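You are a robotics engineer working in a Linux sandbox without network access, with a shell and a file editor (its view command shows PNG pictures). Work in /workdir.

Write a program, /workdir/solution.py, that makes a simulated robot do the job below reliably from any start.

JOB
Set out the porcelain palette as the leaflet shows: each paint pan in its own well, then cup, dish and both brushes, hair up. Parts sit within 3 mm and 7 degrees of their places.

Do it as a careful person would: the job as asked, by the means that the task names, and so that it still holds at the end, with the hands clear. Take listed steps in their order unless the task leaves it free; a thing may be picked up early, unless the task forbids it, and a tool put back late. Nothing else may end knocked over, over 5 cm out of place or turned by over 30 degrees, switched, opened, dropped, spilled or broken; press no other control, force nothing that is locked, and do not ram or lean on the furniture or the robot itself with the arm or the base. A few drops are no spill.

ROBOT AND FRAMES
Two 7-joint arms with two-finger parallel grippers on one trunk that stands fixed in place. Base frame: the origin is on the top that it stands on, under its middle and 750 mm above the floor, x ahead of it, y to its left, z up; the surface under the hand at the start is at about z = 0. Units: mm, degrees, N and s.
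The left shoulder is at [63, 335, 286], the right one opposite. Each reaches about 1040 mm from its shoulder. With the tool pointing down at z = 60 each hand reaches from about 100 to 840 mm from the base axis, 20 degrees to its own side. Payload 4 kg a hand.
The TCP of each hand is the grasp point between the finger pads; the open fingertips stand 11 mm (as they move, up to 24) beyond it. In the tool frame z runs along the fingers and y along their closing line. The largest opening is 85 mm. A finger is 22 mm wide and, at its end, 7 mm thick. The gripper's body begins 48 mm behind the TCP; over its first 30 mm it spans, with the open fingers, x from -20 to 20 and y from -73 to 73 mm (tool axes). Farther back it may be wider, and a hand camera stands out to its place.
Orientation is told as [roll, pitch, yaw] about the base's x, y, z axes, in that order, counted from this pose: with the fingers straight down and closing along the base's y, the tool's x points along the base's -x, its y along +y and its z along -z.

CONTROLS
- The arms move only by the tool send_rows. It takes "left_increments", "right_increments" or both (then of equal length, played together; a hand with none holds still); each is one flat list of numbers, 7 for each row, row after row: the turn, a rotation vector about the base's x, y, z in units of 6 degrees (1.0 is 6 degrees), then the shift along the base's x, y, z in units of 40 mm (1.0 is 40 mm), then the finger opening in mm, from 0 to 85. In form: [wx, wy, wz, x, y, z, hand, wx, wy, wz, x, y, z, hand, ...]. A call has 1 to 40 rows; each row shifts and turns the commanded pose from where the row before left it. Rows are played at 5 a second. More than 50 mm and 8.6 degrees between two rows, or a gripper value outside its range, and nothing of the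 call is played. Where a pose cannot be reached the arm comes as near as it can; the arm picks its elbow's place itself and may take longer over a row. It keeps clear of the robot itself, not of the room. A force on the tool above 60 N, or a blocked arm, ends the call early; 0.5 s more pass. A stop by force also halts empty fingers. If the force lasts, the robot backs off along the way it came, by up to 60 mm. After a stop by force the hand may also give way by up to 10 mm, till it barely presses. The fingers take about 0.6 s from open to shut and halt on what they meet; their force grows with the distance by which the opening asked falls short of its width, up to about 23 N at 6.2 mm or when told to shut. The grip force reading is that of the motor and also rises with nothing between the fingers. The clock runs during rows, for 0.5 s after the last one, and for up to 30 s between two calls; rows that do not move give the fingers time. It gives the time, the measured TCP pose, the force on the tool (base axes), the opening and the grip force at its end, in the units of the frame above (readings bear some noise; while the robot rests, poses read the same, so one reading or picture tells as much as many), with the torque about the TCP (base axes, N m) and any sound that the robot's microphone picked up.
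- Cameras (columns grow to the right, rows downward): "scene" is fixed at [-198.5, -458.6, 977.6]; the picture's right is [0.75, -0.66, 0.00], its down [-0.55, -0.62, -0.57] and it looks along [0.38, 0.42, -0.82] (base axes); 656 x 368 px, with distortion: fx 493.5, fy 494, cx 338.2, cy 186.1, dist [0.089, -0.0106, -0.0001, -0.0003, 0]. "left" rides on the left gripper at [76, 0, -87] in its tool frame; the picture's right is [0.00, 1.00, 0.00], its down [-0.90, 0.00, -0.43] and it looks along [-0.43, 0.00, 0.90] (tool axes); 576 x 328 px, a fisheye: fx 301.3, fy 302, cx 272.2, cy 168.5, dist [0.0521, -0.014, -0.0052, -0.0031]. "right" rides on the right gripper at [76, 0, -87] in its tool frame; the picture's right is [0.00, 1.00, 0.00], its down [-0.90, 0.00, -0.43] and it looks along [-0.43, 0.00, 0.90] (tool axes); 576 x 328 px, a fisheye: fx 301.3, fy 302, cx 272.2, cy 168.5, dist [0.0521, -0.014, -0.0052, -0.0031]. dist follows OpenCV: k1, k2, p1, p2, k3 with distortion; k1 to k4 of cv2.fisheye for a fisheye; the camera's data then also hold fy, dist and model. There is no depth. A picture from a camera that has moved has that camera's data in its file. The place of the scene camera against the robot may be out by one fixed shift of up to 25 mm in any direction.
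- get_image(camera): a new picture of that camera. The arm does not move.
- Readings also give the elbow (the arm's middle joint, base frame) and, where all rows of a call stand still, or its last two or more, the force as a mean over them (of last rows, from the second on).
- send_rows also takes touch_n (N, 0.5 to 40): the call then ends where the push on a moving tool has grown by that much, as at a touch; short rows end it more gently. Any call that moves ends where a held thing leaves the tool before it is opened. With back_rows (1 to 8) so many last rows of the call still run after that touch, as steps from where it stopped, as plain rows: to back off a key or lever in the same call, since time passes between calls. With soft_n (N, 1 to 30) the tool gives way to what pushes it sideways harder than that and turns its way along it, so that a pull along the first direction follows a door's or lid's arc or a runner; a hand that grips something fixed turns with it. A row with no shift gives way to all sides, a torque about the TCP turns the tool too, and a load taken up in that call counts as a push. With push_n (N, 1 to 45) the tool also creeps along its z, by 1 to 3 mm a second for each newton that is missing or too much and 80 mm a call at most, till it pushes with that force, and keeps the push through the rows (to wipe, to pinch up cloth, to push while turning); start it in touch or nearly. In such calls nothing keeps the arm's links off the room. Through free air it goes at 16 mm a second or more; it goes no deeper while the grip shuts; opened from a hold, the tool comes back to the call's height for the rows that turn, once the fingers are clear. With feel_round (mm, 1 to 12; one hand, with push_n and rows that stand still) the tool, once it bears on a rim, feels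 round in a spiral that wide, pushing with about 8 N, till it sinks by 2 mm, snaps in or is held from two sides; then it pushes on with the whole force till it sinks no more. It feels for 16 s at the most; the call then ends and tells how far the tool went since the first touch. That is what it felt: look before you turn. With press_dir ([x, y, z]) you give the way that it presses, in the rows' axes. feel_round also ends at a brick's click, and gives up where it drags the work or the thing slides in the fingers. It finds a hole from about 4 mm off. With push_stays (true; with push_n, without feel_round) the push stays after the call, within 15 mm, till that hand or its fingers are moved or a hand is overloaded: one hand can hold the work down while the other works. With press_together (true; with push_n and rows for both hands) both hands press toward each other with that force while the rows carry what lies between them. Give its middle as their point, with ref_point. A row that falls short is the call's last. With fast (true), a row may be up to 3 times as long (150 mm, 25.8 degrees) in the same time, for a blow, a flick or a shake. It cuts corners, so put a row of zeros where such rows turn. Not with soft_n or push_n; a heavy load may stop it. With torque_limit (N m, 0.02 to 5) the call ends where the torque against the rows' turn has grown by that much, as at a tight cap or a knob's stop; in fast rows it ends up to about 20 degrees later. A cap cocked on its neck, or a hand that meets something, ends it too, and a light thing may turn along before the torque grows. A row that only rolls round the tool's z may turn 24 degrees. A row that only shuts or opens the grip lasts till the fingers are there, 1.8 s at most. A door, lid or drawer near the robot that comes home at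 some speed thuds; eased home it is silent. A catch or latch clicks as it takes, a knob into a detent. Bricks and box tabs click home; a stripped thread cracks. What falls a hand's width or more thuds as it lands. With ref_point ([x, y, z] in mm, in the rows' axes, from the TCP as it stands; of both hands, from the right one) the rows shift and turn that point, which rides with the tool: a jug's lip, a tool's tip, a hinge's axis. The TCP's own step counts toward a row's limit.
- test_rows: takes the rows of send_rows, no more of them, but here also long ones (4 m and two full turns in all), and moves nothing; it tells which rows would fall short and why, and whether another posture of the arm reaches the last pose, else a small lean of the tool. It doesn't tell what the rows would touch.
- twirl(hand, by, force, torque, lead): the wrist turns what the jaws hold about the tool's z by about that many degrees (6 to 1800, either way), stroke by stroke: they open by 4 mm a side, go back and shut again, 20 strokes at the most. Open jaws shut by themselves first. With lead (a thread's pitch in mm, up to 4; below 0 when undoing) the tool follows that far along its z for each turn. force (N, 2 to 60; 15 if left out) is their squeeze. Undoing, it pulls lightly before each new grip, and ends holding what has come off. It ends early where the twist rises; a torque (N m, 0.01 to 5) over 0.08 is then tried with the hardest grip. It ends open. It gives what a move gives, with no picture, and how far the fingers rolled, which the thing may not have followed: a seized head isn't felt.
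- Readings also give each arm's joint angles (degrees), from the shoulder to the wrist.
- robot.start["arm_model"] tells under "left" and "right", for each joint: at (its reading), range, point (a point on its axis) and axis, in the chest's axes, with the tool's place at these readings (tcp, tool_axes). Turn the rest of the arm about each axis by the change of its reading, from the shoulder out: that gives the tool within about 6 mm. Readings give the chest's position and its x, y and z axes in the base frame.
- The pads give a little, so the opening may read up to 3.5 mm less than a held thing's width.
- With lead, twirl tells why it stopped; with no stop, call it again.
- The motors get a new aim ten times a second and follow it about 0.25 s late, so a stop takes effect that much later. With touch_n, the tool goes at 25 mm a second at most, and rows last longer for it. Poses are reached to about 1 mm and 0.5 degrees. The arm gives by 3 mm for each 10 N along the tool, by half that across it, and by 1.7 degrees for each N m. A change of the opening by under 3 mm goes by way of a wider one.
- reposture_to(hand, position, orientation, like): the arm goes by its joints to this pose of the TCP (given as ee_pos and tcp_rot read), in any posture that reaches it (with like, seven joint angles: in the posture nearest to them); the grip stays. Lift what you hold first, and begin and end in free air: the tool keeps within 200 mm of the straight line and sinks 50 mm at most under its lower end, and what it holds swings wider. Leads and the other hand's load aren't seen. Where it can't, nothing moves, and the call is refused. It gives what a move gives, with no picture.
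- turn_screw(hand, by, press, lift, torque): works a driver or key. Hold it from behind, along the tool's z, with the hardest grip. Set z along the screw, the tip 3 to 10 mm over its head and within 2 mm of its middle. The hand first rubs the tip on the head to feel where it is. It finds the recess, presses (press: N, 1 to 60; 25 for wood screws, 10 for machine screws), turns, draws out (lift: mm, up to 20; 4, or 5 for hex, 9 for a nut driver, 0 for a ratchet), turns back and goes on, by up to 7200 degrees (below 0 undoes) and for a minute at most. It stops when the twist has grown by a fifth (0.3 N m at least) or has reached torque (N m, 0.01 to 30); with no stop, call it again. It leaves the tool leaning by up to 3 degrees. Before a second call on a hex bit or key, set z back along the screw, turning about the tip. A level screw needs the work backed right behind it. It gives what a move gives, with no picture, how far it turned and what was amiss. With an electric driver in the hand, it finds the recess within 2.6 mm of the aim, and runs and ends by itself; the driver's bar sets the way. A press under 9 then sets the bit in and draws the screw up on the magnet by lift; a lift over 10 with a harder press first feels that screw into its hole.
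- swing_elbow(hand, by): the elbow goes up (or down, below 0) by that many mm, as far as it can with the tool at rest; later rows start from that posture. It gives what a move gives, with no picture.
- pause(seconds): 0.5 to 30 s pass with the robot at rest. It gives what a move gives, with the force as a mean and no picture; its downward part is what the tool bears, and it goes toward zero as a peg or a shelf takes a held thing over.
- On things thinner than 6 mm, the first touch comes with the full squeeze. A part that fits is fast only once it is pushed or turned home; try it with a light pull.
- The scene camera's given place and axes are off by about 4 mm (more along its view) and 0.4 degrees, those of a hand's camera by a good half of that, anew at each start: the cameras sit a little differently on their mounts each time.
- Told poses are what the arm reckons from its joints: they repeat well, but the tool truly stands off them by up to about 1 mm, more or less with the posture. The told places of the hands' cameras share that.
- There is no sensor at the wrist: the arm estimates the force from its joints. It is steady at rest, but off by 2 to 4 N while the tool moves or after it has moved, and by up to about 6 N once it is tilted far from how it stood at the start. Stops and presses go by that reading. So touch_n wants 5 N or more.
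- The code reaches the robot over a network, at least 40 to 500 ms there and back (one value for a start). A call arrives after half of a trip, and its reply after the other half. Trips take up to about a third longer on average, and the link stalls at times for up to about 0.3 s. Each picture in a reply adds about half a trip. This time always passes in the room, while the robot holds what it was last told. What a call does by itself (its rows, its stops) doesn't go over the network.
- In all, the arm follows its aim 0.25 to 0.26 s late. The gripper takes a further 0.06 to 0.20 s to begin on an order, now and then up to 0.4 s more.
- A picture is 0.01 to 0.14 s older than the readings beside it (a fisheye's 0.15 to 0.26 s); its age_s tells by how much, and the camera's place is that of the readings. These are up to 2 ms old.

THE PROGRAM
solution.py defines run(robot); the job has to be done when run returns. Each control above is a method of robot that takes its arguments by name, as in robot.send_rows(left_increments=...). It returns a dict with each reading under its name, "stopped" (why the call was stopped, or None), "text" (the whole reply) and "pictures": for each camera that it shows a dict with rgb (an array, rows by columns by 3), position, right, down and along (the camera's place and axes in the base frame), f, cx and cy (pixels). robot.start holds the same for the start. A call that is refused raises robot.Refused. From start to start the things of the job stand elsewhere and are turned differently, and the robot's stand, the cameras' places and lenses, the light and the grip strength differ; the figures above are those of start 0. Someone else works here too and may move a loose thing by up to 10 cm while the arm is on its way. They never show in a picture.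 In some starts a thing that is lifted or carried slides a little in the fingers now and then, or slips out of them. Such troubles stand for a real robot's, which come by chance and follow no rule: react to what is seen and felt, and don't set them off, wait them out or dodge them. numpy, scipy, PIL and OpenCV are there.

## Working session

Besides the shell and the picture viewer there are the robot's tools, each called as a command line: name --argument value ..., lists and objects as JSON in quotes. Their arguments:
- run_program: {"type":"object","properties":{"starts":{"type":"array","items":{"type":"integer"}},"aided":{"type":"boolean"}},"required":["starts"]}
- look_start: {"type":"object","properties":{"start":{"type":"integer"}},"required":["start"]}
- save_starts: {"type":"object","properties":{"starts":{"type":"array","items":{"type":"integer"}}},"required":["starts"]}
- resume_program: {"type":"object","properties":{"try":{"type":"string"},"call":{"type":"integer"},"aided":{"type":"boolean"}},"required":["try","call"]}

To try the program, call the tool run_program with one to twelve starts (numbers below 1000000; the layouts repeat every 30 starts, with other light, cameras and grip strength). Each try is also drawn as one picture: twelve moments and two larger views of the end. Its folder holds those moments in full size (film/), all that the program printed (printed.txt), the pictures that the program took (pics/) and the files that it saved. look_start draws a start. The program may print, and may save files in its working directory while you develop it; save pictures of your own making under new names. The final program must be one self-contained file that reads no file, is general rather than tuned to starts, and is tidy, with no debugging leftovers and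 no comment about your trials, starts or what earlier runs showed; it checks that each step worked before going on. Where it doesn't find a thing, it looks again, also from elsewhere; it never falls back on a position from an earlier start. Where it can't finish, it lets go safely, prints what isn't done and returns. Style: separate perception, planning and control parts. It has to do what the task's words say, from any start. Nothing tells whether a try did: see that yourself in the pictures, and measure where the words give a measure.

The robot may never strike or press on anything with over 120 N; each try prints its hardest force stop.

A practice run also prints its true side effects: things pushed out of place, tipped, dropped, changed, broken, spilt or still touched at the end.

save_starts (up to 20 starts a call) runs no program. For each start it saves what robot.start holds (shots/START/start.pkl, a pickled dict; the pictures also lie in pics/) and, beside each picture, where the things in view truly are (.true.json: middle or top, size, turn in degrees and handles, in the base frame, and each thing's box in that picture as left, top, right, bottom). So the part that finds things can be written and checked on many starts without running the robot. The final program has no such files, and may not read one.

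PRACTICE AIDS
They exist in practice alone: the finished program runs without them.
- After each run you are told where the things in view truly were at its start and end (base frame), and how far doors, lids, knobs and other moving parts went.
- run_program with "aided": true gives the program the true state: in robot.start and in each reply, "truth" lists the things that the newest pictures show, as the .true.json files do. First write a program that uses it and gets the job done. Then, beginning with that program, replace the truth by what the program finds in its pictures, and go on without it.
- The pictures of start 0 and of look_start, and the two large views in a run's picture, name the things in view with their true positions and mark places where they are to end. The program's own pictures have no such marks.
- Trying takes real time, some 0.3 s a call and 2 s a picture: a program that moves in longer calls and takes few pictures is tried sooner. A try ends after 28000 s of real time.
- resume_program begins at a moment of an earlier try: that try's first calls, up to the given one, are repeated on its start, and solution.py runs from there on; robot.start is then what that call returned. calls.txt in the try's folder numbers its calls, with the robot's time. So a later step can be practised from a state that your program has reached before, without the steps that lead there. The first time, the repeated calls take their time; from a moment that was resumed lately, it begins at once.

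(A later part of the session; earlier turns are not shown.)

```bash
cd /workdir && cat src/40_world.py src/50_planning.py
```

```text
# ----------------------------------------------------------------------------
# Perception: what is known about the table
# ----------------------------------------------------------------------------

CLOSE_VIEW = 300.0


@dataclass(eq=False)
class Part:
    """A loose part that has been seen. Pans have no name of their own: their colours decide."""
    kind: Kind
    pose: np.ndarray
    name: str
    seen_from: float
    trust: int = 0
    misfits: np.ndarray = 0.0

    def top(self):
        return carry(self.pose, Z * min(self.kind.size[2], HANDLE_LENGTH / 2))


def lay_of_the_land(views):
    """The world that a survey shows, as yet without its loose parts; None if something is missing."""
    table = find_table(views)
    leaflet = None if table is None else find_leaflet(views, table)
    palette = None if leaflet is None else find_palette(views, table, [leaflet_box(leaflet), *fixed_robot_boxes()])
    return None if palette is None else World(table, leaflet, palette)


class World:
    def __init__(self, table, leaflet, palette):
        behind_leaflet = leaflet[0, 3] + LEAFLET_DEPTH
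        self.table = (table[0], np.array([max(table[1][0], behind_leaflet), table[1][1]]))
        self.leaflet, self.palette = leaflet, palette
        self.rest = None
        self.parts = []
        self.placed = []

    def seat(self, name):
        return self.palette @ SEATS[name][1]

    def placed_boxes(self, margin, kinds=(PAN, CUP, DISH, BRUSH)):
        return [SEATS[name][0].box(self.seat(name), margin) for name in self.placed if SEATS[name][0] in kinds]

    def fixed_screens(self):
        return [leaflet_box(self.leaflet), *fixed_robot_boxes()]

    def screens(self):
        """What may stand between a camera and the palette."""
        return [*self.fixed_screens(), *socket_boxes(self.palette), *self.placed_boxes(2.0, (CUP, DISH, BRUSH))]

    def table_screens(self):
        """What may stand between a camera and the table top."""
        return [*self.screens(), PALETTE.box(self.palette @ shift(z=2)), *self.placed_boxes(2.0, (PAN,))]

    def sight_palette(self, view, blockers=()):
        """The palette's pose as a view shows it, or None if it isn't near where it was."""
        shape, blockers = partial(palette_shape, self.placed), [*self.screens(), *blockers]
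        near, far = (fit_pose(view, shape, self.palette, (off, off, 0.5, 0.08, 0.08, off / 3), reaches, blockers)
                     for off, reaches in ((1.2, (5, 3, 2)), (8.0, (16, 10, 5, 3, 2))))
        fit = far if far.agreeing > 1.15 * near.agreeing + 5 else near
        if fit.support < 0.5 and fit.in_view > 20:
            return None
        if fit.agreeing > 60:
            self.palette = levelled(fit.pose)
        return fit.pose

    def search_palette(self, views):
        """Looks for the palette anywhere in some views, and tells whether it was found."""
        guess = find_palette(views, self.table, self.fixed_screens())
        if guess is None:
            return False
        fits = [fit_pose(view, partial(palette_shape, self.placed), guess @ turn(Z * angle),
                         (8, 8, 0.3, 0.05, 0.05, 3), (12, 8, 5, 3, 2), self.fixed_screens())
                for view in views for angle in (0, 180)]
        fit = max(fits, key=lambda fit: fit.agreeing)
        if fit.support > 0.55:
            self.palette = levelled(fit.pose)
        return fit.support > 0.55

    def seating(self, view, name):
        """Whether a view shows a part in its seat; None if it doesn't show enough of the seat."""
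        kind, seat = SEATS[name]
        others = [SEATS[other][0].box(self.seat(other), 1.0) for other in self.placed if other != name]
        blockers = [*self.fixed_screens(), *socket_boxes(self.palette), PALETTE.box(self.palette), *others]
        palette = self.sight_palette(view, [kind.box(self.seat(name), 2.0)])
        if palette is None:
            return None
        seat = palette @ seat
        spread = (1.5, 1.5, 1.0, 2, 2, 0.01) if kind is BRUSH else (2, 2, 0.2, 0.2, 0.2, 3)
        fit = fit_pose(view, SHAPES[kind], seat, spread, (6, 4, 2), blockers)
        if fit.in_view < 22:
            return None
        return fit.support > 0.5 and gap_between(fit.pose, seat) < 2.2

    def take_in(self, view):
        """Brings the parts up to date with a view, and gives those that it shows."""
        screens = self.table_screens()
        shown = [self.register(sighting) for sighting in spot_things(view, self.table, screens)]
        for part in self.parts:
            others = [other.kind.box(other.pose) for other in self.parts if other is not part]
            if (part not in shown and gap_between(view.pose, part.pose) < CLOSE_VIEW
                    and view.slant(part.top()) < 42 and shows_whole(view, part.kind, part.pose, screens + others)):
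                part.trust -= 1
        self.parts = [part for part in self.parts if part.trust > 0]
        self.locate_rest()
        return shown

    def register(self, sighting):
        alike = [part for part in self.parts if (part.kind, part.name) == (sighting.kind, sighting.name)]
        part = min(alike, key=lambda part: gap_between(part.pose, sighting.pose), default=None)
        if part is None or gap_between(part.pose, sighting.pose) > (40 if part.kind is BRUSH else 15):
            part = Part(sighting.kind, sighting.pose, sighting.name, sighting.distance)
            self.parts.append(part)
        if sighting.distance < max(part.seen_from, CLOSE_VIEW):
            part.pose, part.seen_from = sighting.pose, sighting.distance
        if sighting.kind is PAN:
            part.misfits = part.misfits + sighting.misfits
        part.trust = min(part.trust + 1, 3)
        return part

    def locate_rest(self):
        """The rest lies under the brushes, the red one on its right half."""
        middles = []
        for name, aside in zip(BRUSH_NAMES, (25, -25)):
            brush = self.part_named(name)
            if brush is not None and abs(brush.pose[2, 3] - AXIS_ON_REST) < 2:
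                hair = brush.pose[:3, 2]
                middle = carry(brush.pose, Z * REST_MIDDLE) + np.cross(Z, hair) * aside
                middles.append((brush.seen_from, flat_pose(*middle[:2], 0, bearing_of(hair))))
        if middles:
            self.rest = min(middles, key=lambda middle: middle[0])[1]

    def part_named(self, name):
        if name not in PAN_NAMES:
            return max((part for part in self.parts if part.name == name),
                       key=lambda part: (part.trust, -part.seen_from), default=None)
        wanted = [pan for pan in PAN_NAMES if pan not in self.placed or pan == name]
        pans = [part for part in self.parts if part.kind is PAN]
        costs = np.full((len(wanted), len(pans) + len(wanted)), 3.0)
        for column, pan in enumerate(pans):
            misfits = pan.misfits - pan.misfits.min()
            costs[:, column] = misfits[[PAN_NAMES.index(other) for other in wanted]] - 0.3 * pan.trust
        column = linear_sum_assignment(costs)[1][wanted.index(name)]
        return pans[column] if column < len(pans) else None

    def forget(self, part):
        self.parts = [other for other in self.parts if other is not part]

    def missing(self):
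        return [name for name in SEATS if name not in self.placed and self.part_named(name) is None]

    def obstacles(self, apart_from=None):
        """Everything that a hand has to keep clear of, with room for what is uncertain."""
        (_, right), (far, left) = self.table
        level = np.eye(4)
        boxes = [Box(level, (-500, -2000, -100), (2000, 2000, 0)),
                 Box(level, (far - 5, -2000, 0), (2000, 2000, 2000)),
                 Box(level, (-500, -2000, 0), (2000, right + 5, 2000)),
                 Box(level, (-500, left + 100, 0), (2000, 2000, 2000)),
                 leaflet_box(self.leaflet).grown(5), PALETTE.box(self.palette), *socket_boxes(self.palette),
                 *(box.grown(8) for box in fixed_robot_boxes()), *self.placed_boxes(1.0)]
        boxes += [part.kind.box(part.pose, 1.5) for part in self.parts if part is not apart_from]
        if self.rest is not None:
            length, width, height = REST.size
            boxes.append(Box(self.rest, (-length / 2, -width / 2, 0), (length / 2, width / 2, REST_PLATE)))
            boxes += [Box(self.rest, (sign * 44, -width / 2, 0), (sign * length / 2, width / 2, height))
                      for sign in (1, -1)]
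        return boxes


# ----------------------------------------------------------------------------
# Planning
# ----------------------------------------------------------------------------
# The fingers always close along a level line, so five numbers, a stance, give the tool's pose:
# x, y and z of the TCP, the bearing of the camera's side, and the lean of the fingers toward it.

HOVER_DISTANCE = 70.0
LIFT, WAITING_HEIGHT = 30.0, 50.0
BRUSH_GRIP_AT = 65.0
GRIP_HEIGHTS = {PAN: 7.5, DISH: 9.0, CUP: 28.0}


def tool_axes(stances):
    bearing, lean = np.radians(np.asarray(stances, float)[..., 3:]).T
    ahead = np.stack([np.cos(bearing), np.sin(bearing), 0 * bearing], -1)
    cosine, sine = np.cos(lean)[..., None], np.sin(lean)[..., None]
    return np.stack([cosine * ahead + sine * Z, np.cross(ahead, Z), sine * ahead - cosine * Z], -1)


def tool_pose(stance):
    return make_pose(stance[:3], tool_axes(stance))


def stance_of(pose, side):
    """The stance nearest to a pose, its bearing within half a turn of the arm's own."""
    ahead = unit(np.cross(Z, pose[:3, 1]))
    outward = bearing_of(pose[:3, 3] - WRIST_TO_TCP * pose[:3, 2] - SHOULDERS[side])
    lean = math.degrees(math.atan2(pose[:3, 2] @ ahead, -pose[2, 2]))
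    return np.array([*pose[:3, 3], outward + wrap(bearing_of(ahead) - outward), lean])


def raised(stance, height):
    return stance + np.array([0, 0, height, 0, 0])


def backed_off(stance, distance):
    return stance - np.r_[tool_axes(stance)[:, 2] * distance, 0, 0]


def stance_with_camera_over(point, height, bearing, lean=0.0):
    """A stance from which the hand's camera has a point on the table in the middle of its picture."""
    axes = tool_axes([0, 0, 0, bearing, lean])
    sight = axes @ (-0.36, 0, 0.93)
    return np.r_[np.r_[point[:2], 0] + sight * height / sight[2] - axes @ (76, 0, -87), bearing, lean]


def parking_stance(side):
    return np.array([340.0, SIDES[side] * 320.0, 500.0, 0.0, 0.0])


def survey_stances(side):
    """Stances from which one hand's camera sees its half of the table."""
    mirror = (1, SIDES[side], 1, SIDES[side], 1)
    return np.array([(330, 325, 330, 10, 0), (500, 320, 330, 0, 0), (480, 60, 330, -20, 0),
                     (320, 100, 330, -40, 0), (330, 260, 330, 80, 0)], float) * mirror


def search_points(table, first):
    """Points to look at for a lost part: round a likely place, then all over the table."""
    (_, right), (far, left) = table
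    points = [np.array([x, y]) for x in np.arange(120, far - 80, 170) for y in np.arange(right + 120, left, 190)]
    if first is None:
        return sorted(points, key=lambda point: point[1])
    return [first[:2], first[:2]] + sorted(points, key=lambda point: np.linalg.norm(point - first[:2]))


def in_steps(stances, length, angle):
    """A path cut into steps of at most that length and angle, without its first stance."""
    steps = []
    for start, end in zip(stances, stances[1:]):
        change = end - start
        count = math.ceil(max(np.linalg.norm(change[:3]) / length, np.linalg.norm(change[3:]) / angle, 1e-6))
        steps += [start + change * step / count for step in range(1, count + 1)]
    return np.array(steps)


def arm_posture(side, stances):
    """The wrist, and the elbow when it stands upright, for each stance."""
    wrist = stances[:, :3] - WRIST_TO_TCP * tool_axes(stances)[:, :, 2]
    span = np.linalg.norm(wrist - SHOULDERS[side], axis=1, keepdims=True)
    toward = (wrist - SHOULDERS[side]) / span
    along = np.minimum((span ** 2 + UPPER_ARM ** 2 - FOREARM ** 2) / (2 * span), UPPER_ARM)
    upward = unit(Z - toward * toward[:, 2:])
    return wrist, SHOULDERS[side] + toward * along + upward * np.sqrt(UPPER_ARM ** 2 - along ** 2)


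def strain(side, stances):
    """How near each stance takes the arm to its limits: 0 is at ease, over 1 is out of range."""
    stances = np.atleast_2d(stances)
    wrist, elbow = arm_posture(side, stances)
    _, closing, fingers = tool_axes(stances).transpose(2, 0, 1)
    reach, forearm = wrist - SHOULDERS[side], unit(wrist - elbow)
    span = np.linalg.norm(reach, axis=1)
    outward = signed_angles(X, reach * (1, 1, 0), Z)
    hinge = unit(np.cross(forearm, fingers))
    bend = signed_angles(forearm, fingers, hinge)
    forearm_roll = signed_angles(unit(np.cross(Z, reach)), hinge, forearm)
    hand_roll = signed_angles(hinge, -closing, fingers)
    return np.max([0 * span, (320 - span) / 58, (span - 640) / 75, (bend - 92) / 20,
                   (np.abs(hand_roll) * np.minimum(bend / 25, 1) - 115) / 50,
                   (np.abs(wrap(forearm_roll + hand_roll)) - 90) / 55,
                   (np.abs(stances[:, 3] - outward) - 90) / 60, (np.abs(outward) - 90) / 30], 0)


def hand_balls(opening):
    """Balls (x, y, z, radius) that fill the hand and its camera up to the wrist, in the tool's frame."""
    tip, gap = fingertip(opening), opening / 2
    finger = [(x, gap + 3.5, tip - back, 3.5) for x in (-7.5, 0, 7.5) for back in (3.5, 11, 19)]
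    finger += [(x, gap + out, tip - back, radius) for x in (-5, 5)
               for out, back, radius in ((6, 29, 9), (13, 45, 15), (19, 62, 20))]
    finger.append((0, 28 + gap / 3, -72, 28))
    body = [(0, 0, -85, 42), (0, 0, -125, 48), (45, 0, -112, 30), (80, 0, -97, 34), (42, 0, -165, 46)]
    body += [(0, 0, -back, 52) for back in (170, 215, 260, WRIST_TO_TCP)]
    return np.array(finger + [(x, -y, z, radius) for x, y, z, radius in finger] + body)


def load_balls(kind, held):
    """Points all over a held thing, as balls without size."""
    x, y, z = kind.size
    spans = [np.linspace(low, high, math.ceil((high - low) / 20) + 1)
             for low, high in ((-x / 2, x / 2), (-y / 2, y / 2), (0, z))]
    points = carry(held, list(itertools.product(*spans)))
    return np.c_[points, np.zeros(len(points))]


@dataclass(eq=False)
class Grasp:
    """A hand on a part: its stance, the width between the pads, and the part's pose in the tool."""
    part: Part
    side: str
    stance: np.ndarray
    width: float
    held: np.ndarray
    cost: float
    opening: float

    @property
    def hover(self):
        return backed_off(self.stance, HOVER_DISTANCE)

    @property
    def balls(self):
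        return np.r_[hand_balls(self.width), load_balls(self.part.kind, self.held)]

    def waiting(self, release):
        """The stance over a release at which the part is clear of the palette and is looked at."""
        above = raised(release, WAITING_HEIGHT - (tool_pose(release) @ self.held)[2, 3])
        upright_brush = self.part.kind is BRUSH and (tool_pose(release) @ self.held)[2, 2] > 0.9
        return backed_off(raised(above, 4), 60) if upright_brush else above

    def is_like(self, other):
        return self.side == other.side and np.abs(self.stance - other.stance).max() < 6

    def stance_for(self, goal, now):
        """The stance near the present one that puts the part at a goal."""
        kind = self.part.kind
        if kind is BRUSH and goal[2, 2] > 0.9:
            return stance_of(upright_brush_tool(goal, self.held, now[3]), self.side)
        turns = {CUP: [yaw_of(inverse(goal) @ tool_pose(now) @ self.held)], BRUSH: [0]}.get(kind, kind.same_at)
        poses = [goal @ turn(Z * angle) @ inverse(self.held) for angle in turns]
        stance = min((stance_of(pose, self.side) for pose in poses), key=lambda stance: abs(stance[3] - now[3]))
        stance[:3] += place_of(goal) - place_of(tool_pose(stance) @ self.held)
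        return stance


@dataclass
class Move:
    """A part's way from a grasp to a release, either in its seat or at a halt on the table."""
    grasp: Grasp
    release: np.ndarray
    course: list
    seats: bool


def centred(held, kind):
    """A part's pose in the tool once the closing fingers have centred and squared it."""
    across = held[1, :3] * (1, 1, 0) if kind in (BRUSH, CUP) else np.round(held[1, :3])
    now = held[:3, :3] @ unit(across)
    grip = carry(held, Z * (BRUSH_GRIP_AT if kind is BRUSH else 0))
    square = turn(unit(np.cross(now, Y)) * angle_between(now, Y))
    return shift(grip[0], 0, grip[2]) @ square @ shift(*-grip) @ held


def grip_stance(point, corner_height, bearing, lean, width):
    """The stance that has the pads on a point, with their lowest corner at a height."""
    axes = tool_axes([0, 0, 0, bearing, lean])
    tip = np.r_[point[:2], corner_height + FINGER_WIDTH / 2 * abs(axes[2, 0])]
    tip += unit(np.cross(Z, axes[:, 1])) * np.clip(lean / 5, -6, 6)
    return np.r_[tip - axes[:, 2] * fingertip(width), bearing, lean]


def ways_to_grip(part, for_table):
    """Stances, widths and costs of the ways to grip a part, to seat it or to set it on the table."""
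    if part.kind is BRUSH:
        point, hair = carry(part.pose, Z * BRUSH_GRIP_AT), bearing_of(part.pose[:3, 2])
        corner = max(point[2] - (3.0 if for_table else 9.5), 1.2)
        for (bearing, sign), lean in itertools.product(((hair, -1), (hair + 180, 1)), (30, 22, 38, 45)):
            yield (grip_stance(point, corner, bearing, sign * lean, BRUSH.size[0]), BRUSH.size[0],
                   abs(lean - 30) / 30 + (sign > 0))
        return
    corner = part.pose[2, 3] + (GRIP_HEIGHTS[part.kind] if not for_table or part.kind is CUP else 2.5)
    leans = (0, 10, -10, 20, -20) + ((25, -25, 30, -30, 35, -35, 40, -40, 50) if for_table else ())
    for quarter, lean in itertools.product(np.arange(0, 4, 1 / 3 if part.kind is CUP else 1), leans):
        width = part.kind.size[1 - int(quarter) % 2]
        stance = grip_stance(place_of(part.pose), corner, yaw_of(part.pose) + 90 * quarter, lean, width)
        yield stance, width, (lean / 15) ** 2 + 0.5 * (width > min(part.kind.size[:2]))


class Planner:
    """Chooses grasps, releases and routes for one part among the present obstacles."""

    def __init__(self, world, part=None):
        self.world, self.part = world, part
        boxes = world.obstacles(apart_from=part)
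        self.middles = np.array([box.pose[:3, 3] for box in boxes])
        self.axes = np.array([box.pose[:3, :3] for box in boxes])
        self.halves = np.array([box.half for box in boxes])
        self.paddings = np.array([[box.padding] for box in boxes])

    def distances(self, points):
        """How far each point is from the nearest obstacle."""
        excess = np.abs((points.reshape(1, -1, 3) - self.middles[:, None]) @ self.axes) - self.halves[:, None]
        return (np.linalg.norm(np.maximum(excess, 0), axis=2) - self.paddings).min(0).reshape(points.shape[:-1])

    def clearance(self, stances, balls):
        stances = np.atleast_2d(stances)
        points = stances[:, None, :3] + balls[:, :3] @ tool_axes(stances).transpose(0, 2, 1)
        return float((self.distances(points) - balls[:, 3]).min())

    def can_slide(self, side, stance, opening):
        """Whether the open hand can go to and from a stance along its fingers."""
        way = np.array([backed_off(stance, distance) for distance in (0, 8, 20, 40, HOVER_DISTANCE)])
        return strain(side, way).max() <= 1 and self.clearance(way, hand_balls(opening)) > 0.8

    def grasps(self, part, stances_now, for_table=False):
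        """The grasps that the arms can make, the easiest first."""
        found = []
        for (stance, width, cost), side in itertools.product(ways_to_grip(part, for_table), SIDES):
            pose = tool_pose(stance)
            stance = stance_of(pose, side)
            effort = strain(side, stance)[0]
            if effort > 1:
                continue
            for narrowing, gap in enumerate((11, 7, 4.5)):
                if self.can_slide(side, stance, width + 2 * gap):
                    change = np.abs(backed_off(stance, HOVER_DISTANCE) - stances_now[side])
                    cost += 1.5 * effort ** 2 + 0.4 * narrowing ** 2 + 0.6 * min(change.sum() / 60, 1)
                    found.append(Grasp(part, side, stance, width, inverse(pose) @ part.pose, cost, width + 2 * gap))
                    break
        return sorted(found, key=lambda grasp: grasp.cost)

    def releases(self, grasp, goal):
        """Costs and stances at which a grasp can let its part go at a goal, the easiest first."""
        kind = grasp.part.kind
        if kind is BRUSH and goal[2, 2] > 0.9:
            poses = [upright_brush_tool(goal, grasp.held, bearing) for bearing in ANY_TURN]
        else:
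            turns = (0,) if kind is BRUSH else kind.same_at
            poses = [goal @ turn(Z * angle) @ inverse(grasp.held) for angle in turns]
        stances = np.array([stance_of(pose, grasp.side) for pose in poses])
        efforts = strain(grasp.side, stances)
        costs = 1.5 * efforts ** 2 + np.abs(stances[:, 3] - grasp.stance[3]) / 200
        for index in np.argsort(costs):
            stance = stances[index]
            if (efforts[index] <= 1 and strain(grasp.side, grasp.waiting(stance))[0] <= 1
                    and self.can_slide(grasp.side, stance, release_opening(grasp.width))):
                yield costs[index], stance

    def transfers(self, grasps, goal):
        """Pairs of a grasp and a release that take a part to a goal, the easiest first."""
        found = []
        for grasp in grasps:
            if len(found) >= 3 and grasp.cost > min(cost for cost, _, _ in found):
                break
            found += [(grasp.cost + cost, grasp, stance)
                      for cost, stance in itertools.islice(self.releases(grasp, goal), 2)]
        return [(grasp, stance) for _, grasp, stance in sorted(found, key=lambda entry: entry[0])]

    def next_move(self, seat, stances_now, refused):
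        """The easiest move that seats the part, or else one to a halt on the table; or None."""
        def grasps(for_table):
            return [grasp for grasp in self.grasps(self.part, stances_now, for_table)
                    if not any(grasp.is_like(other) for other in refused)]

        for grasp, release in self.transfers(grasps(False), seat):
            if course := self.course(grasp, release):
                return Move(grasp, release, course, seats=True)
        choice = grasps(True)[:6]
        for spot in itertools.islice(self.free_spots(self.part.kind, (self.part.pose + seat)[:3, 3] / 2), 300):
            for grasp, release in self.transfers(choice, spot)[:1]:
                if (self.transfers(self.grasps(replace(self.part, pose=spot), stances_now), seat)
                        and (course := self.course(grasp, release))):
                    return Move(grasp, release, course, seats=False)
        return None

    def course(self, grasp, release):
        """All stances from a grasp's hover to the retreat from a release, or None if there is no route."""
        lifted = raised(grasp.stance, LIFT)
        route = next(self.routes(grasp.side, lifted, grasp.waiting(release), grasp.balls), None)
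        return route and [grasp.stance, lifted, *route, raised(release, LIFT), release,
                          backed_off(release, HOVER_DISTANCE)]

    def free_spots(self, kind, near):
        """Poses on open table where a part could wait, the nearest first."""
        grid = level_grid((180, -400), (500, 401), 30.0, 22.0).reshape(-1, 3)
        room = max(kind.size) / 2 + 30
        grid = grid[self.distances(grid + Z * room) >= room * 0.97]
        for point in grid[np.argsort(np.linalg.norm(grid[:, :2] - near[:2], axis=1))]:
            for yaw in range(0, 360 if kind is BRUSH else 180, 180 if kind is CUP else 30):
                flat = flat_pose(*point[:2], 0, yaw)
                yield lying(flat, BRUSH.size[0] / 2) if kind is BRUSH else flat

    def viewpoints(self, side, point, height, spin=0.0):
        """Stances from which a hand's camera looks at a point, with its wrist turned by about spin."""
        options = []
        for bearing, lean, higher, inward in itertools.product(range(0, 360, 20), (0, 15, -15, -30, 30), (0, 70), (0, 70)):
            aim = point[:2] + inward * unit((380, SHOULDERS[side][1] / 2) - point[:2])
            stance = stance_of(tool_pose(stance_with_camera_over(aim, height + higher, bearing, lean)), side)
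            turned = stance[3] - bearing_of(stance[:3] - SHOULDERS[side])
            options.append((abs(turned - spin) / 40 + abs(lean - 5) / 25 + higher / 70 + inward / 50, stance))
        efforts = strain(side, np.array([stance for _, stance in options]))
        for index in np.argsort([cost for cost, _ in options] + efforts):
            stance = options[index][1]
            if efforts[index] < 0.9 and self.clearance(stance, hand_balls(FULL_OPENING)) > 20:
                yield stance

    def routes(self, side, start, goal, balls):
        """Clear paths from one stance to another: straight up, across, maybe by a waypoint, and down."""
        waypoints = [None] + list(level_grid((180, -360), (540, 361), 80.0, 0).reshape(-1, 3)[:, :2])
        ways = []
        for rise, waypoint in itertools.product((0, 30, 70, 130, 200), waypoints):
            floor = min(start[2], goal[2]) + rise
            across = [raised(stance, max(floor - stance[2], 0)) for stance in (start, goal)]
            if waypoint is not None:
                first, second = (np.linalg.norm(stance[:2] - waypoint) for stance in across)
                middle = across[0] + (across[1] - across[0]) * first / (first + second + 1e-6)
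                across.insert(1, np.r_[waypoint, middle[2:]])
            length = np.linalg.norm(np.diff(across, axis=0)[:, :3], axis=1).sum()
            ways.append((length + 3 * rise + 30 * (waypoint is not None), across))
        limit = max(1.05, strain(side, start)[0] + 0.05)
        room = min(7.0, self.clearance([raised(start, 100), raised(goal, 100)], balls) - 2)
        for _, across in sorted(ways, key=lambda way: way[0]):
            path = [start, *across, goal]
            if (strain(side, in_steps(path, 30, 15)).max() <= limit
                    and self.clearance(in_steps([across[0], *across], 60, 25), balls) > room
                    and self.clearance(in_steps(across, 12, 6), balls) > room):
                yield path[1:]


def upright_brush_tool(goal, held, bearing):
    """The tool's pose, at a bearing, that stands a held brush upright with its end at a goal."""
    axes = tool_axes([0, 0, 0, bearing, math.degrees(math.atan2(held[0, 2], -held[2, 2]))])
    return make_pose(place_of(goal) - axes @ place_of(held), axes)


def release_opening(width):
    return width + 9
```

```bash
cd /workdir && cat src/60_control.py src/70_job.py
```

```text
# ----------------------------------------------------------------------------
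# Control
# ----------------------------------------------------------------------------

ROW_SHIFT, ROW_TURN, MOST_ROWS = 40.0, 6.0, 40
HOME_JOINTS = [0, -5, 0, 85, 0, 100, 0]


class Setback(Exception):
    """A step didn't work out; the part at hand has to be looked for and tried anew."""


class OutOfReach(Setback):
    """The arm can't make a move that was planned."""


class Hand:
    """One arm with its gripper and camera. Every move starts from the measured pose."""

    def __init__(self, robot, side):
        self.robot, self.side = robot, side
        self.reply = robot.start
        self.asked_opening = FULL_OPENING
        picture = robot.start["pictures"].get(side) or robot.get_image(camera=side)["pictures"][side]
        self.camera = Camera(picture, self.pose)
        self.load = None

    def reading(self, name):
        return self.reply[f"{self.side}_{name}"]

    @property
    def pose(self):
        axes = Rotation.from_euler("xyz", self.reading("tcp_rot"), degrees=True).as_matrix()
        return make_pose(self.reading("ee_pos"), axes) @ TOOL_DOWN

    @property
    def stance(self):
        return stance_of(self.pose, self.side)

    @property
    def width(self):
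        return float(self.reading("grip_width"))

    def holds(self):
        return self.load is not None and self.width > self.load.width - 4.5

    def balls(self, opening=None):
        """The room that the hand takes up, with what it holds."""
        return hand_balls(max(self.width, opening or 0)) if self.load is None else self.load.balls

    def is_parked(self):
        return np.abs(self.stance - parking_stance(self.side)).max() < 5

    def is_wound_up(self):
        """Whether the arm's own choices have taken it far from the posture that is planned with."""
        upright_elbow = arm_posture(self.side, self.stance[None])[1][0]
        return abs(self.reading("joint angles")[2]) > 55 or np.linalg.norm(upright_elbow - self.reading("elbow")) > 130

    def command(self, control, **arguments):
        try:
            self.reply = control(**arguments)
        except self.robot.Refused as refusal:
            raise OutOfReach(f"the {self.side} arm refused: {refusal}") from None

    def look(self):
        picture = self.robot.get_image(camera=self.side)["pictures"][self.side]
        return View(self.camera, self.pose, self.width, picture["rgb"])

    def rows(self, poses, opening):
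        rows = []
        for start, end in zip([self.pose, *poses], poses):
            rows.append([*turn_between(start, end) / ROW_TURN, *(end - start)[:3, 3] / ROW_SHIFT, opening])
        return rows

    def increments(self, rows):
        return {f"{self.side}_increments": [round(float(value), 5) for row in rows for value in row]}

    def send(self, rows, **options):
        """Plays rows and tells why they were stopped, or None."""
        for first in range(0, len(rows), MOST_ROWS):
            self.command(self.robot.send_rows, **self.increments(rows[first:first + MOST_ROWS]), **options)
            if self.reply["stopped"]:
                break
        return self.reply["stopped"]

    def still(self, count):
        return [[0, 0, 0, 0, 0, 0, self.asked_opening]] * count

    def can_follow(self, path):
        """Asks the robot whether every stance of a path is within reach."""
        path = [self.stance, *path]
        coarse = (in_steps(path, 80 * scale, 20 * scale) for scale in itertools.count(1))
        poses = [tool_pose(step) for step in next(steps for steps in coarse if len(steps) <= MOST_ROWS)]
        try:
            return "every row is in reach" in self.robot.test_rows(**self.increments(self.rows(poses, 50)))
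        except self.robot.Refused:
            return False

    def move(self, path, opening=None, step=36.0, settle=1, **options):
        """Follows a path of stances, easing into its end, and tells why it was stopped, or None."""
        if opening is not None:
            self.asked_opening = opening
        steps = list(in_steps([self.stance, *path], step, 7.5))
        if step > 10:
            steps.insert(-1, 0.25 * [self.stance, *steps][-2] + 0.75 * steps[-1])
        rows = self.rows([tool_pose(stance) for stance in steps], self.asked_opening)
        return self.send(rows + self.still(settle), **options)

    def move_to_touch(self, path, step, force):
        return self.move(path, step=step, touch_n=force) is not None

    def set_fingers(self, opening):
        self.asked_opening = opening
        self.send(self.still(3))

    def feel_for_hole(self, radius):
        self.send(self.still(2), push_n=8, feel_round=radius, press_dir=[0, 0, -1])

    def unwind(self):
        """Goes by the joints, a little at a time, to the parking stance in the planned posture."""
        position = [float(value) for value in parking_stance(self.side)[:3]]
        joints = np.array(self.reading("joint angles"), float)
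        for like in np.linspace(joints, HOME_JOINTS, 2 + int(abs(joints[2]) / 60))[1:]:
            self.command(self.robot.reposture_to, hand=self.side, position=position, orientation=[0, 0, 180],
                         like=[round(float(angle), 1) for angle in like])


# ----------------------------------------------------------------------------
# The job
# ----------------------------------------------------------------------------

TRIES_PER_PART, ROUNDS_PER_STAGE = 6, 2
CALIBRATION_VIEWS = ((235, -95), (175, -50), (175, 50), (235, 95))


class Job:
    def __init__(self, robot):
        self.hands = {side: Hand(robot, side) for side in SIDES}
        self.world = None
        self.last_seen = {}

    def carry_out(self):
        try:
            self.get_ready()
            for stage in STAGES:
                for name in stage * ROUNDS_PER_STAGE:
                    if name not in self.world.placed:
                        self.set_out(name)
        except Setback as setback:
            print(f"Giving up: {setback}")
        self.stand_down()

    def stand_down(self):
        """Gets the hands clear and tells what is done."""
        for hand in self.hands.values() if self.world else ():
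            try:
                self.park(hand)
            except Setback as setback:
                print(f"Not parked: {setback}")
        undone = [name for name in SEATS if self.world is None or name not in self.world.placed]
        print(f"Not done: {', '.join(undone)}" if undone else "The palette is set out.")

    # Moving about

    def park(self, hand):
        """Takes a hand out of the way; if no route will do, straight up and then by the joints."""
        if not hand.is_parked() and not self.take_route(hand, parking_stance(hand.side)):
            hand.move([raised(hand.stance, max(300 - hand.stance[2], 0))], step=25.0)
        if hand.load is None and (hand.is_wound_up() or not hand.is_parked()):
            hand.unwind()

    def call_up(self, side):
        """Gives one hand the table to itself."""
        for hand in self.hands.values():
            if hand.side != side or (hand.load is None and hand.is_wound_up()):
                self.park(hand)
        return self.hands[side]

    def take_route(self, hand, goal, opening=None, then=()):
        """Takes a hand to a stance, if there is a clear route from which it can go on to further stances."""
        planner = Planner(self.world, hand.load and hand.load.part)
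        for path in itertools.islice(planner.routes(hand.side, hand.stance, goal, hand.balls(opening)), 0, 12, 4):
            if hand.can_follow([*path, *then]):
                stop = hand.move(path, opening, step=40.0 if hand.load is None else 24.0)
                self.check_load(hand)
                if stop or gap_between(hand.pose, tool_pose(goal)) > 5:
                    raise Setback(f"the {hand.side} hand was held up on its way: {stop}")
                return True
        return False

    def travel(self, hand, goal, opening=None, then=()):
        """Takes a hand to a stance, if need be by way of its parking stance."""
        if self.take_route(hand, goal, opening, then):
            return
        if hand.load is None and not hand.is_parked():
            self.park(hand)
            if self.take_route(hand, goal, opening, then):
                return
        raise OutOfReach(f"the {hand.side} hand has no way there")

    def look_from(self, hand, stances):
        """A view from the first of some stances that a hand can get to, or None."""
        for stance in itertools.islice(stances, 4):
            try:
                self.travel(hand, stance, FULL_OPENING if hand.load is None else None)
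                return hand.look()
            except OutOfReach:
                continue
        return None

    def look_at(self, side, point, height, spin=0.0):
        return self.look_from(self.call_up(side), Planner(self.world).viewpoints(side, point, height, spin))

    # Getting to know the table

    def get_ready(self):
        for hand in sorted(self.hands.values(), key=lambda hand: -SIDES[hand.side] * hand.stance[1]):
            above = np.r_[hand.stance[:2] - (20, 0), max(hand.stance[2], 380), hand.stance[3:]]
            hand.move([above, np.r_[400, SIDES[hand.side] * 320, 420, above[3:]]])
            hand.unwind()
        views = self.survey(0.0)
        self.world = lay_of_the_land(views)
        if self.world is None:
            views += self.survey(60.0)
            self.world = lay_of_the_land(views)
        if self.world is None:
            raise Setback("the palette or the leaflet is nowhere to be seen")
        for side in reversed(SIDES):
            self.calibrate_camera(side)
        for view in views:
            self.world.take_in(view)
        for name in self.world.missing():
            self.locate(name)

    def survey(self, higher):
        views = []
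        for hand in self.hands.values():
            for stance in survey_stances(hand.side):
                hand.move([raised(stance, higher)])
                views.append(hand.look())
            hand.move([parking_stance(hand.side)])
        return views

    def calibrate_camera(self, side):
        world = self.world
        for higher in (0, 50):
            views = [self.look_at(side, place_of(world.palette), height + higher, spin)
                     for height, spin in CALIBRATION_VIEWS]
            views = [view for view in views if view is not None]
            if len(views) < 2:
                continue
            found = find_palette(views, world.table, world.fixed_screens())
            guesses = [guess @ turn(Z * angle) for guess in (world.palette, found) if guess is not None
                       for angle in (0, 180)]
            fit, mount = max((calibrate(views, guess, world.fixed_screens()) for guess in guesses),
                             key=lambda result: result[0].support)
            if fit.support > 0.5:
                world.palette, self.hands[side].camera.mount = levelled(fit.pose), mount
                return
        raise Setback(f"the {side} camera gets no clear view of the palette")

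    def relocate_palette(self, hand):
        """Looks for the palette from above, after it has been moved."""
        hand.move([raised(hand.stance, 110)], step=25.0)
        self.check_load(hand)
        views = [hand.look()]
        for spin in (0, 70, -70, None):
            if self.world.search_palette(views):
                return
            view = None if spin is None else self.look_at(hand.side, place_of(self.world.palette), 330.0, spin)
            views += [view] * (view is not None)
        raise Setback("the palette is nowhere to be seen")

    def locate(self, name):
        """The part of that name, looked for from many places if it isn't known; None if it is lost."""
        world = self.world
        points = search_points(world.table, self.last_seen.get(name))
        for point, spin in zip(points, itertools.cycle((0, 70, 0, -70))):
            if world.part_named(name) is not None:
                break
            view = self.look_at("left" if point[1] > 0 else "right", point, 300.0, spin)
            if view is not None:
                world.take_in(view)
        return world.part_named(name)

    def inspect(self, name, move):
        """Brings the hand that is to grip a part over it, and has a close look."""
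        world, grasp = self.world, move.grasp
        part, hand = grasp.part, self.call_up(grasp.side)

        def shows_part(stance, opening=FULL_OPENING):
            view = View(hand.camera, tool_pose(stance), opening)
            return view.slant(part.top()) < 45 and shows_whole(view, part.kind, part.pose, world.table_screens())

        if part.kind is not BRUSH and shows_part(grasp.hover, grasp.opening):
            self.travel(hand, grasp.hover, grasp.opening, then=move.course)
            view = hand.look()
        else:
            spin = np.clip(grasp.stance[3] - bearing_of(grasp.stance[:3] - SHOULDERS[hand.side]), -90, 90)
            view = self.look_from(hand, filter(shows_part, Planner(world).viewpoints(hand.side, part.top(), 230.0, spin)))
        if view is None:
            raise OutOfReach(f"the {hand.side} hand gets no close view")
        if part not in world.take_in(view):
            world.forget(part)
            raise Setback("it isn't where it was seen")
        if world.part_named(name) is not part:
            raise Setback("close up, it has another colour")

    # Handling one part

    def set_out(self, name):
        """Brings one part into its seat, starting anew after each setback."""
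        refused = []
        for _ in range(TRIES_PER_PART):
            try:
                part = self.locate(name)
                if part is None:
                    return
                self.last_seen[name] = place_of(part.pose)
                self.transfer(name, part, refused)
            except Setback as setback:
                print(f"{name}: {setback}")
                self.recover(name)
            if name in self.world.placed:
                return

    def transfer(self, name, part, refused):
        """Picks a part up and puts it into its seat, or else nearer to it."""
        move = self.prepare(name, part, refused)
        hand = self.hands[move.grasp.side]
        self.pick_up(hand, move.grasp)
        try:
            self.carry(hand, move.release)
        except OutOfReach:
            refused.append(move.grasp)
            raise
        if move.seats:
            self.insert(hand, name)
        else:
            self.set_down(hand, move.release)

    def prepare(self, name, part, refused):
        """Inspects a part and has a hand hover over it; gives the move that this hand can make."""
        inspected = False
        while True:
            now = {side: hand.stance for side, hand in self.hands.items()}
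            move = Planner(self.world, part).next_move(self.world.seat(name), now, refused)
            if move is None:
                raise Setback("no hand can take it to its place")
            try:
                if not inspected:
                    self.inspect(name, move)
                    inspected = True
                    continue
                hand, hover = self.call_up(move.grasp.side), move.grasp.hover
                if np.abs(hover - hand.stance).max() > 12 or not hand.can_follow([hover, *move.course]):
                    self.travel(hand, hover, move.grasp.opening, then=move.course)
                return move
            except OutOfReach:
                refused.append(move.grasp)

    def pick_up(self, hand, grasp):
        kind = grasp.part.kind
        if hand.move([backed_off(grasp.stance, 45)], grasp.opening, settle=0):
            raise Setback("something is in the way")
        if hand.move_to_touch([grasp.stance], 5.0, 9) and gap_between(hand.pose, tool_pose(grasp.stance)) > 2.5:
            raise Setback("the fingers met something on their way down")
        hand.set_fingers(0.0)
        if not -4 < hand.width - grasp.width < 2:
            raise Setback(f"the fingers closed to {hand.width:.1f} mm")
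        hand.load = grasp
        grasp.stance, grasp.held = hand.stance, centred(inverse(hand.pose) @ grasp.part.pose, kind)
        self.measure_load(hand, (2, 0.2, 0.2, 0.1, 0.1, 0.1))

    def measure_load(self, hand, spread):
        """Looks at what a hand holds, and gives the view."""
        view, load = hand.look(), hand.load
        fit = fit_held(view, load.part.kind, load.held, fingertip(load.width) - 5, spread)
        self.note("held", view, hand, fit)
        load.held = inverse(view.tool) @ fit.pose
        return view

    def check_load(self, hand):
        if hand.load is not None and not hand.holds():
            raise Setback("it slipped from the fingers")

    def carry(self, hand, release):
        stop = hand.move([raised(hand.stance, LIFT)], step=15.0, settle=0)
        self.check_load(hand)
        if stop:
            raise Setback(f"it can't be lifted: {stop}")
        self.travel(hand, hand.load.waiting(release), then=[release])

    def set_down(self, hand, release):
        load = hand.load
        hand.move([raised(release, LIFT), raised(release, 12)], step=15.0, settle=0)
        hand.move_to_touch([raised(release, -4)], 1.5, 6)
        self.check_load(hand)
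        pose = hand.pose @ load.held
        load.part.pose = pose if load.part.kind is BRUSH else levelled(pose)
        self.let_go(hand)

    def let_go(self, hand):
        hand.set_fingers(release_opening(hand.load.width))
        hand.load = None
        stance = hand.stance
        hand.move([backed_off(stance, 12), backed_off(stance, HOVER_DISTANCE)], step=20.0)

    def insert(self, hand, name):
        """Measures a held part against its seat, eases it in, lets it go and checks how it sits."""
        world, load = self.world, hand.load
        kind = load.part.kind
        for _ in range(4):
            view = self.measure_load(hand, (1, 0.3, 0.5, 0.1, 0.5, 0.1) if kind is BRUSH else (2, 0.3, 0.7, 0.1, 2, 0.1))
            palette = world.sight_palette(view, [kind.box(view.tool @ load.held, 2)])
            if palette is None:
                self.relocate_palette(hand)
                self.travel(hand, load.waiting(load.stance_for(world.seat(name), hand.stance)))
                continue
            target = load.stance_for(palette @ SEATS[name][1], hand.stance)
            if self.ease_in(hand, target):
                break
            hand.move([np.r_[hand.stance[:2], target[2] + 45, hand.stance[3:]], load.waiting(target)], step=12.0)
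            self.check_load(hand)
        else:
            raise Setback("it doesn't go into its seat")
        self.let_go(hand)
        world.forget(load.part)
        world.placed.append(name)
        view = hand.look()
        self.note("placed", view, name, world.seating(view, name))

    def ease_in(self, hand, target):
        """Lowers a part into a well, feeling for it if the part meets the rim; tells whether it is in."""
        kind = hand.load.part.kind
        depth = SOCKET_TOP - SOCKET_FLOOR if kind is BRUSH else PALETTE_TOP - WELL_FLOOR
        hand.move([raised(target, 40)], step=15.0, settle=0)
        if not hand.move_to_touch([raised(target, depth + 4)], 5.0, 9):
            hand.move_to_touch([raised(target, -5)], 2.0, 6)
        self.check_load(hand)
        self.note("touch", hand.stance - target)
        if depth / 2 < hand.stance[2] - target[2] < depth + 6:
            hand.feel_for_hole(3.5)
            self.check_load(hand)
            self.note("felt", hand.stance - target, hand.reply["stopped"])
        off = (hand.stance - target)[:3]
        if off[2] > depth / 2 or np.linalg.norm(off[:2]) > 6:
            return False
        if kind is BRUSH and np.linalg.norm(off[:2]) > 0.8:
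            hand.move([raised(target, off[2] + 2)], step=1.5, settle=0)
            hand.move_to_touch([raised(target, -8)], 1.5, 6)
        return True

    def note(self, *facts):
        pass

    def recover(self, name):
        """Puts back what a hand still holds, and gets the hands clear of the table."""
        for hand in self.hands.values():
            if hand.holds():
                try:
                    self.carry(hand, hand.load.stance)
                    self.set_down(hand, hand.load.stance)
                except Setback as setback:
                    print(f"{name}: {setback}")
            if hand.load is not None:
                self.last_seen[name] = place_of(hand.pose)
                self.world.forget(hand.load.part)
                hand.load = None
                self.note("lost", hand.look(), hand)
            if hand.stance[2] < 120:
                hand.set_fingers(max(hand.width + 9, 30.0) if hand.asked_opening == 0 else hand.asked_opening)
                hand.move([raised(hand.stance, 70)], step=20.0)


def run(robot):
    Job(robot).carry_out()
```

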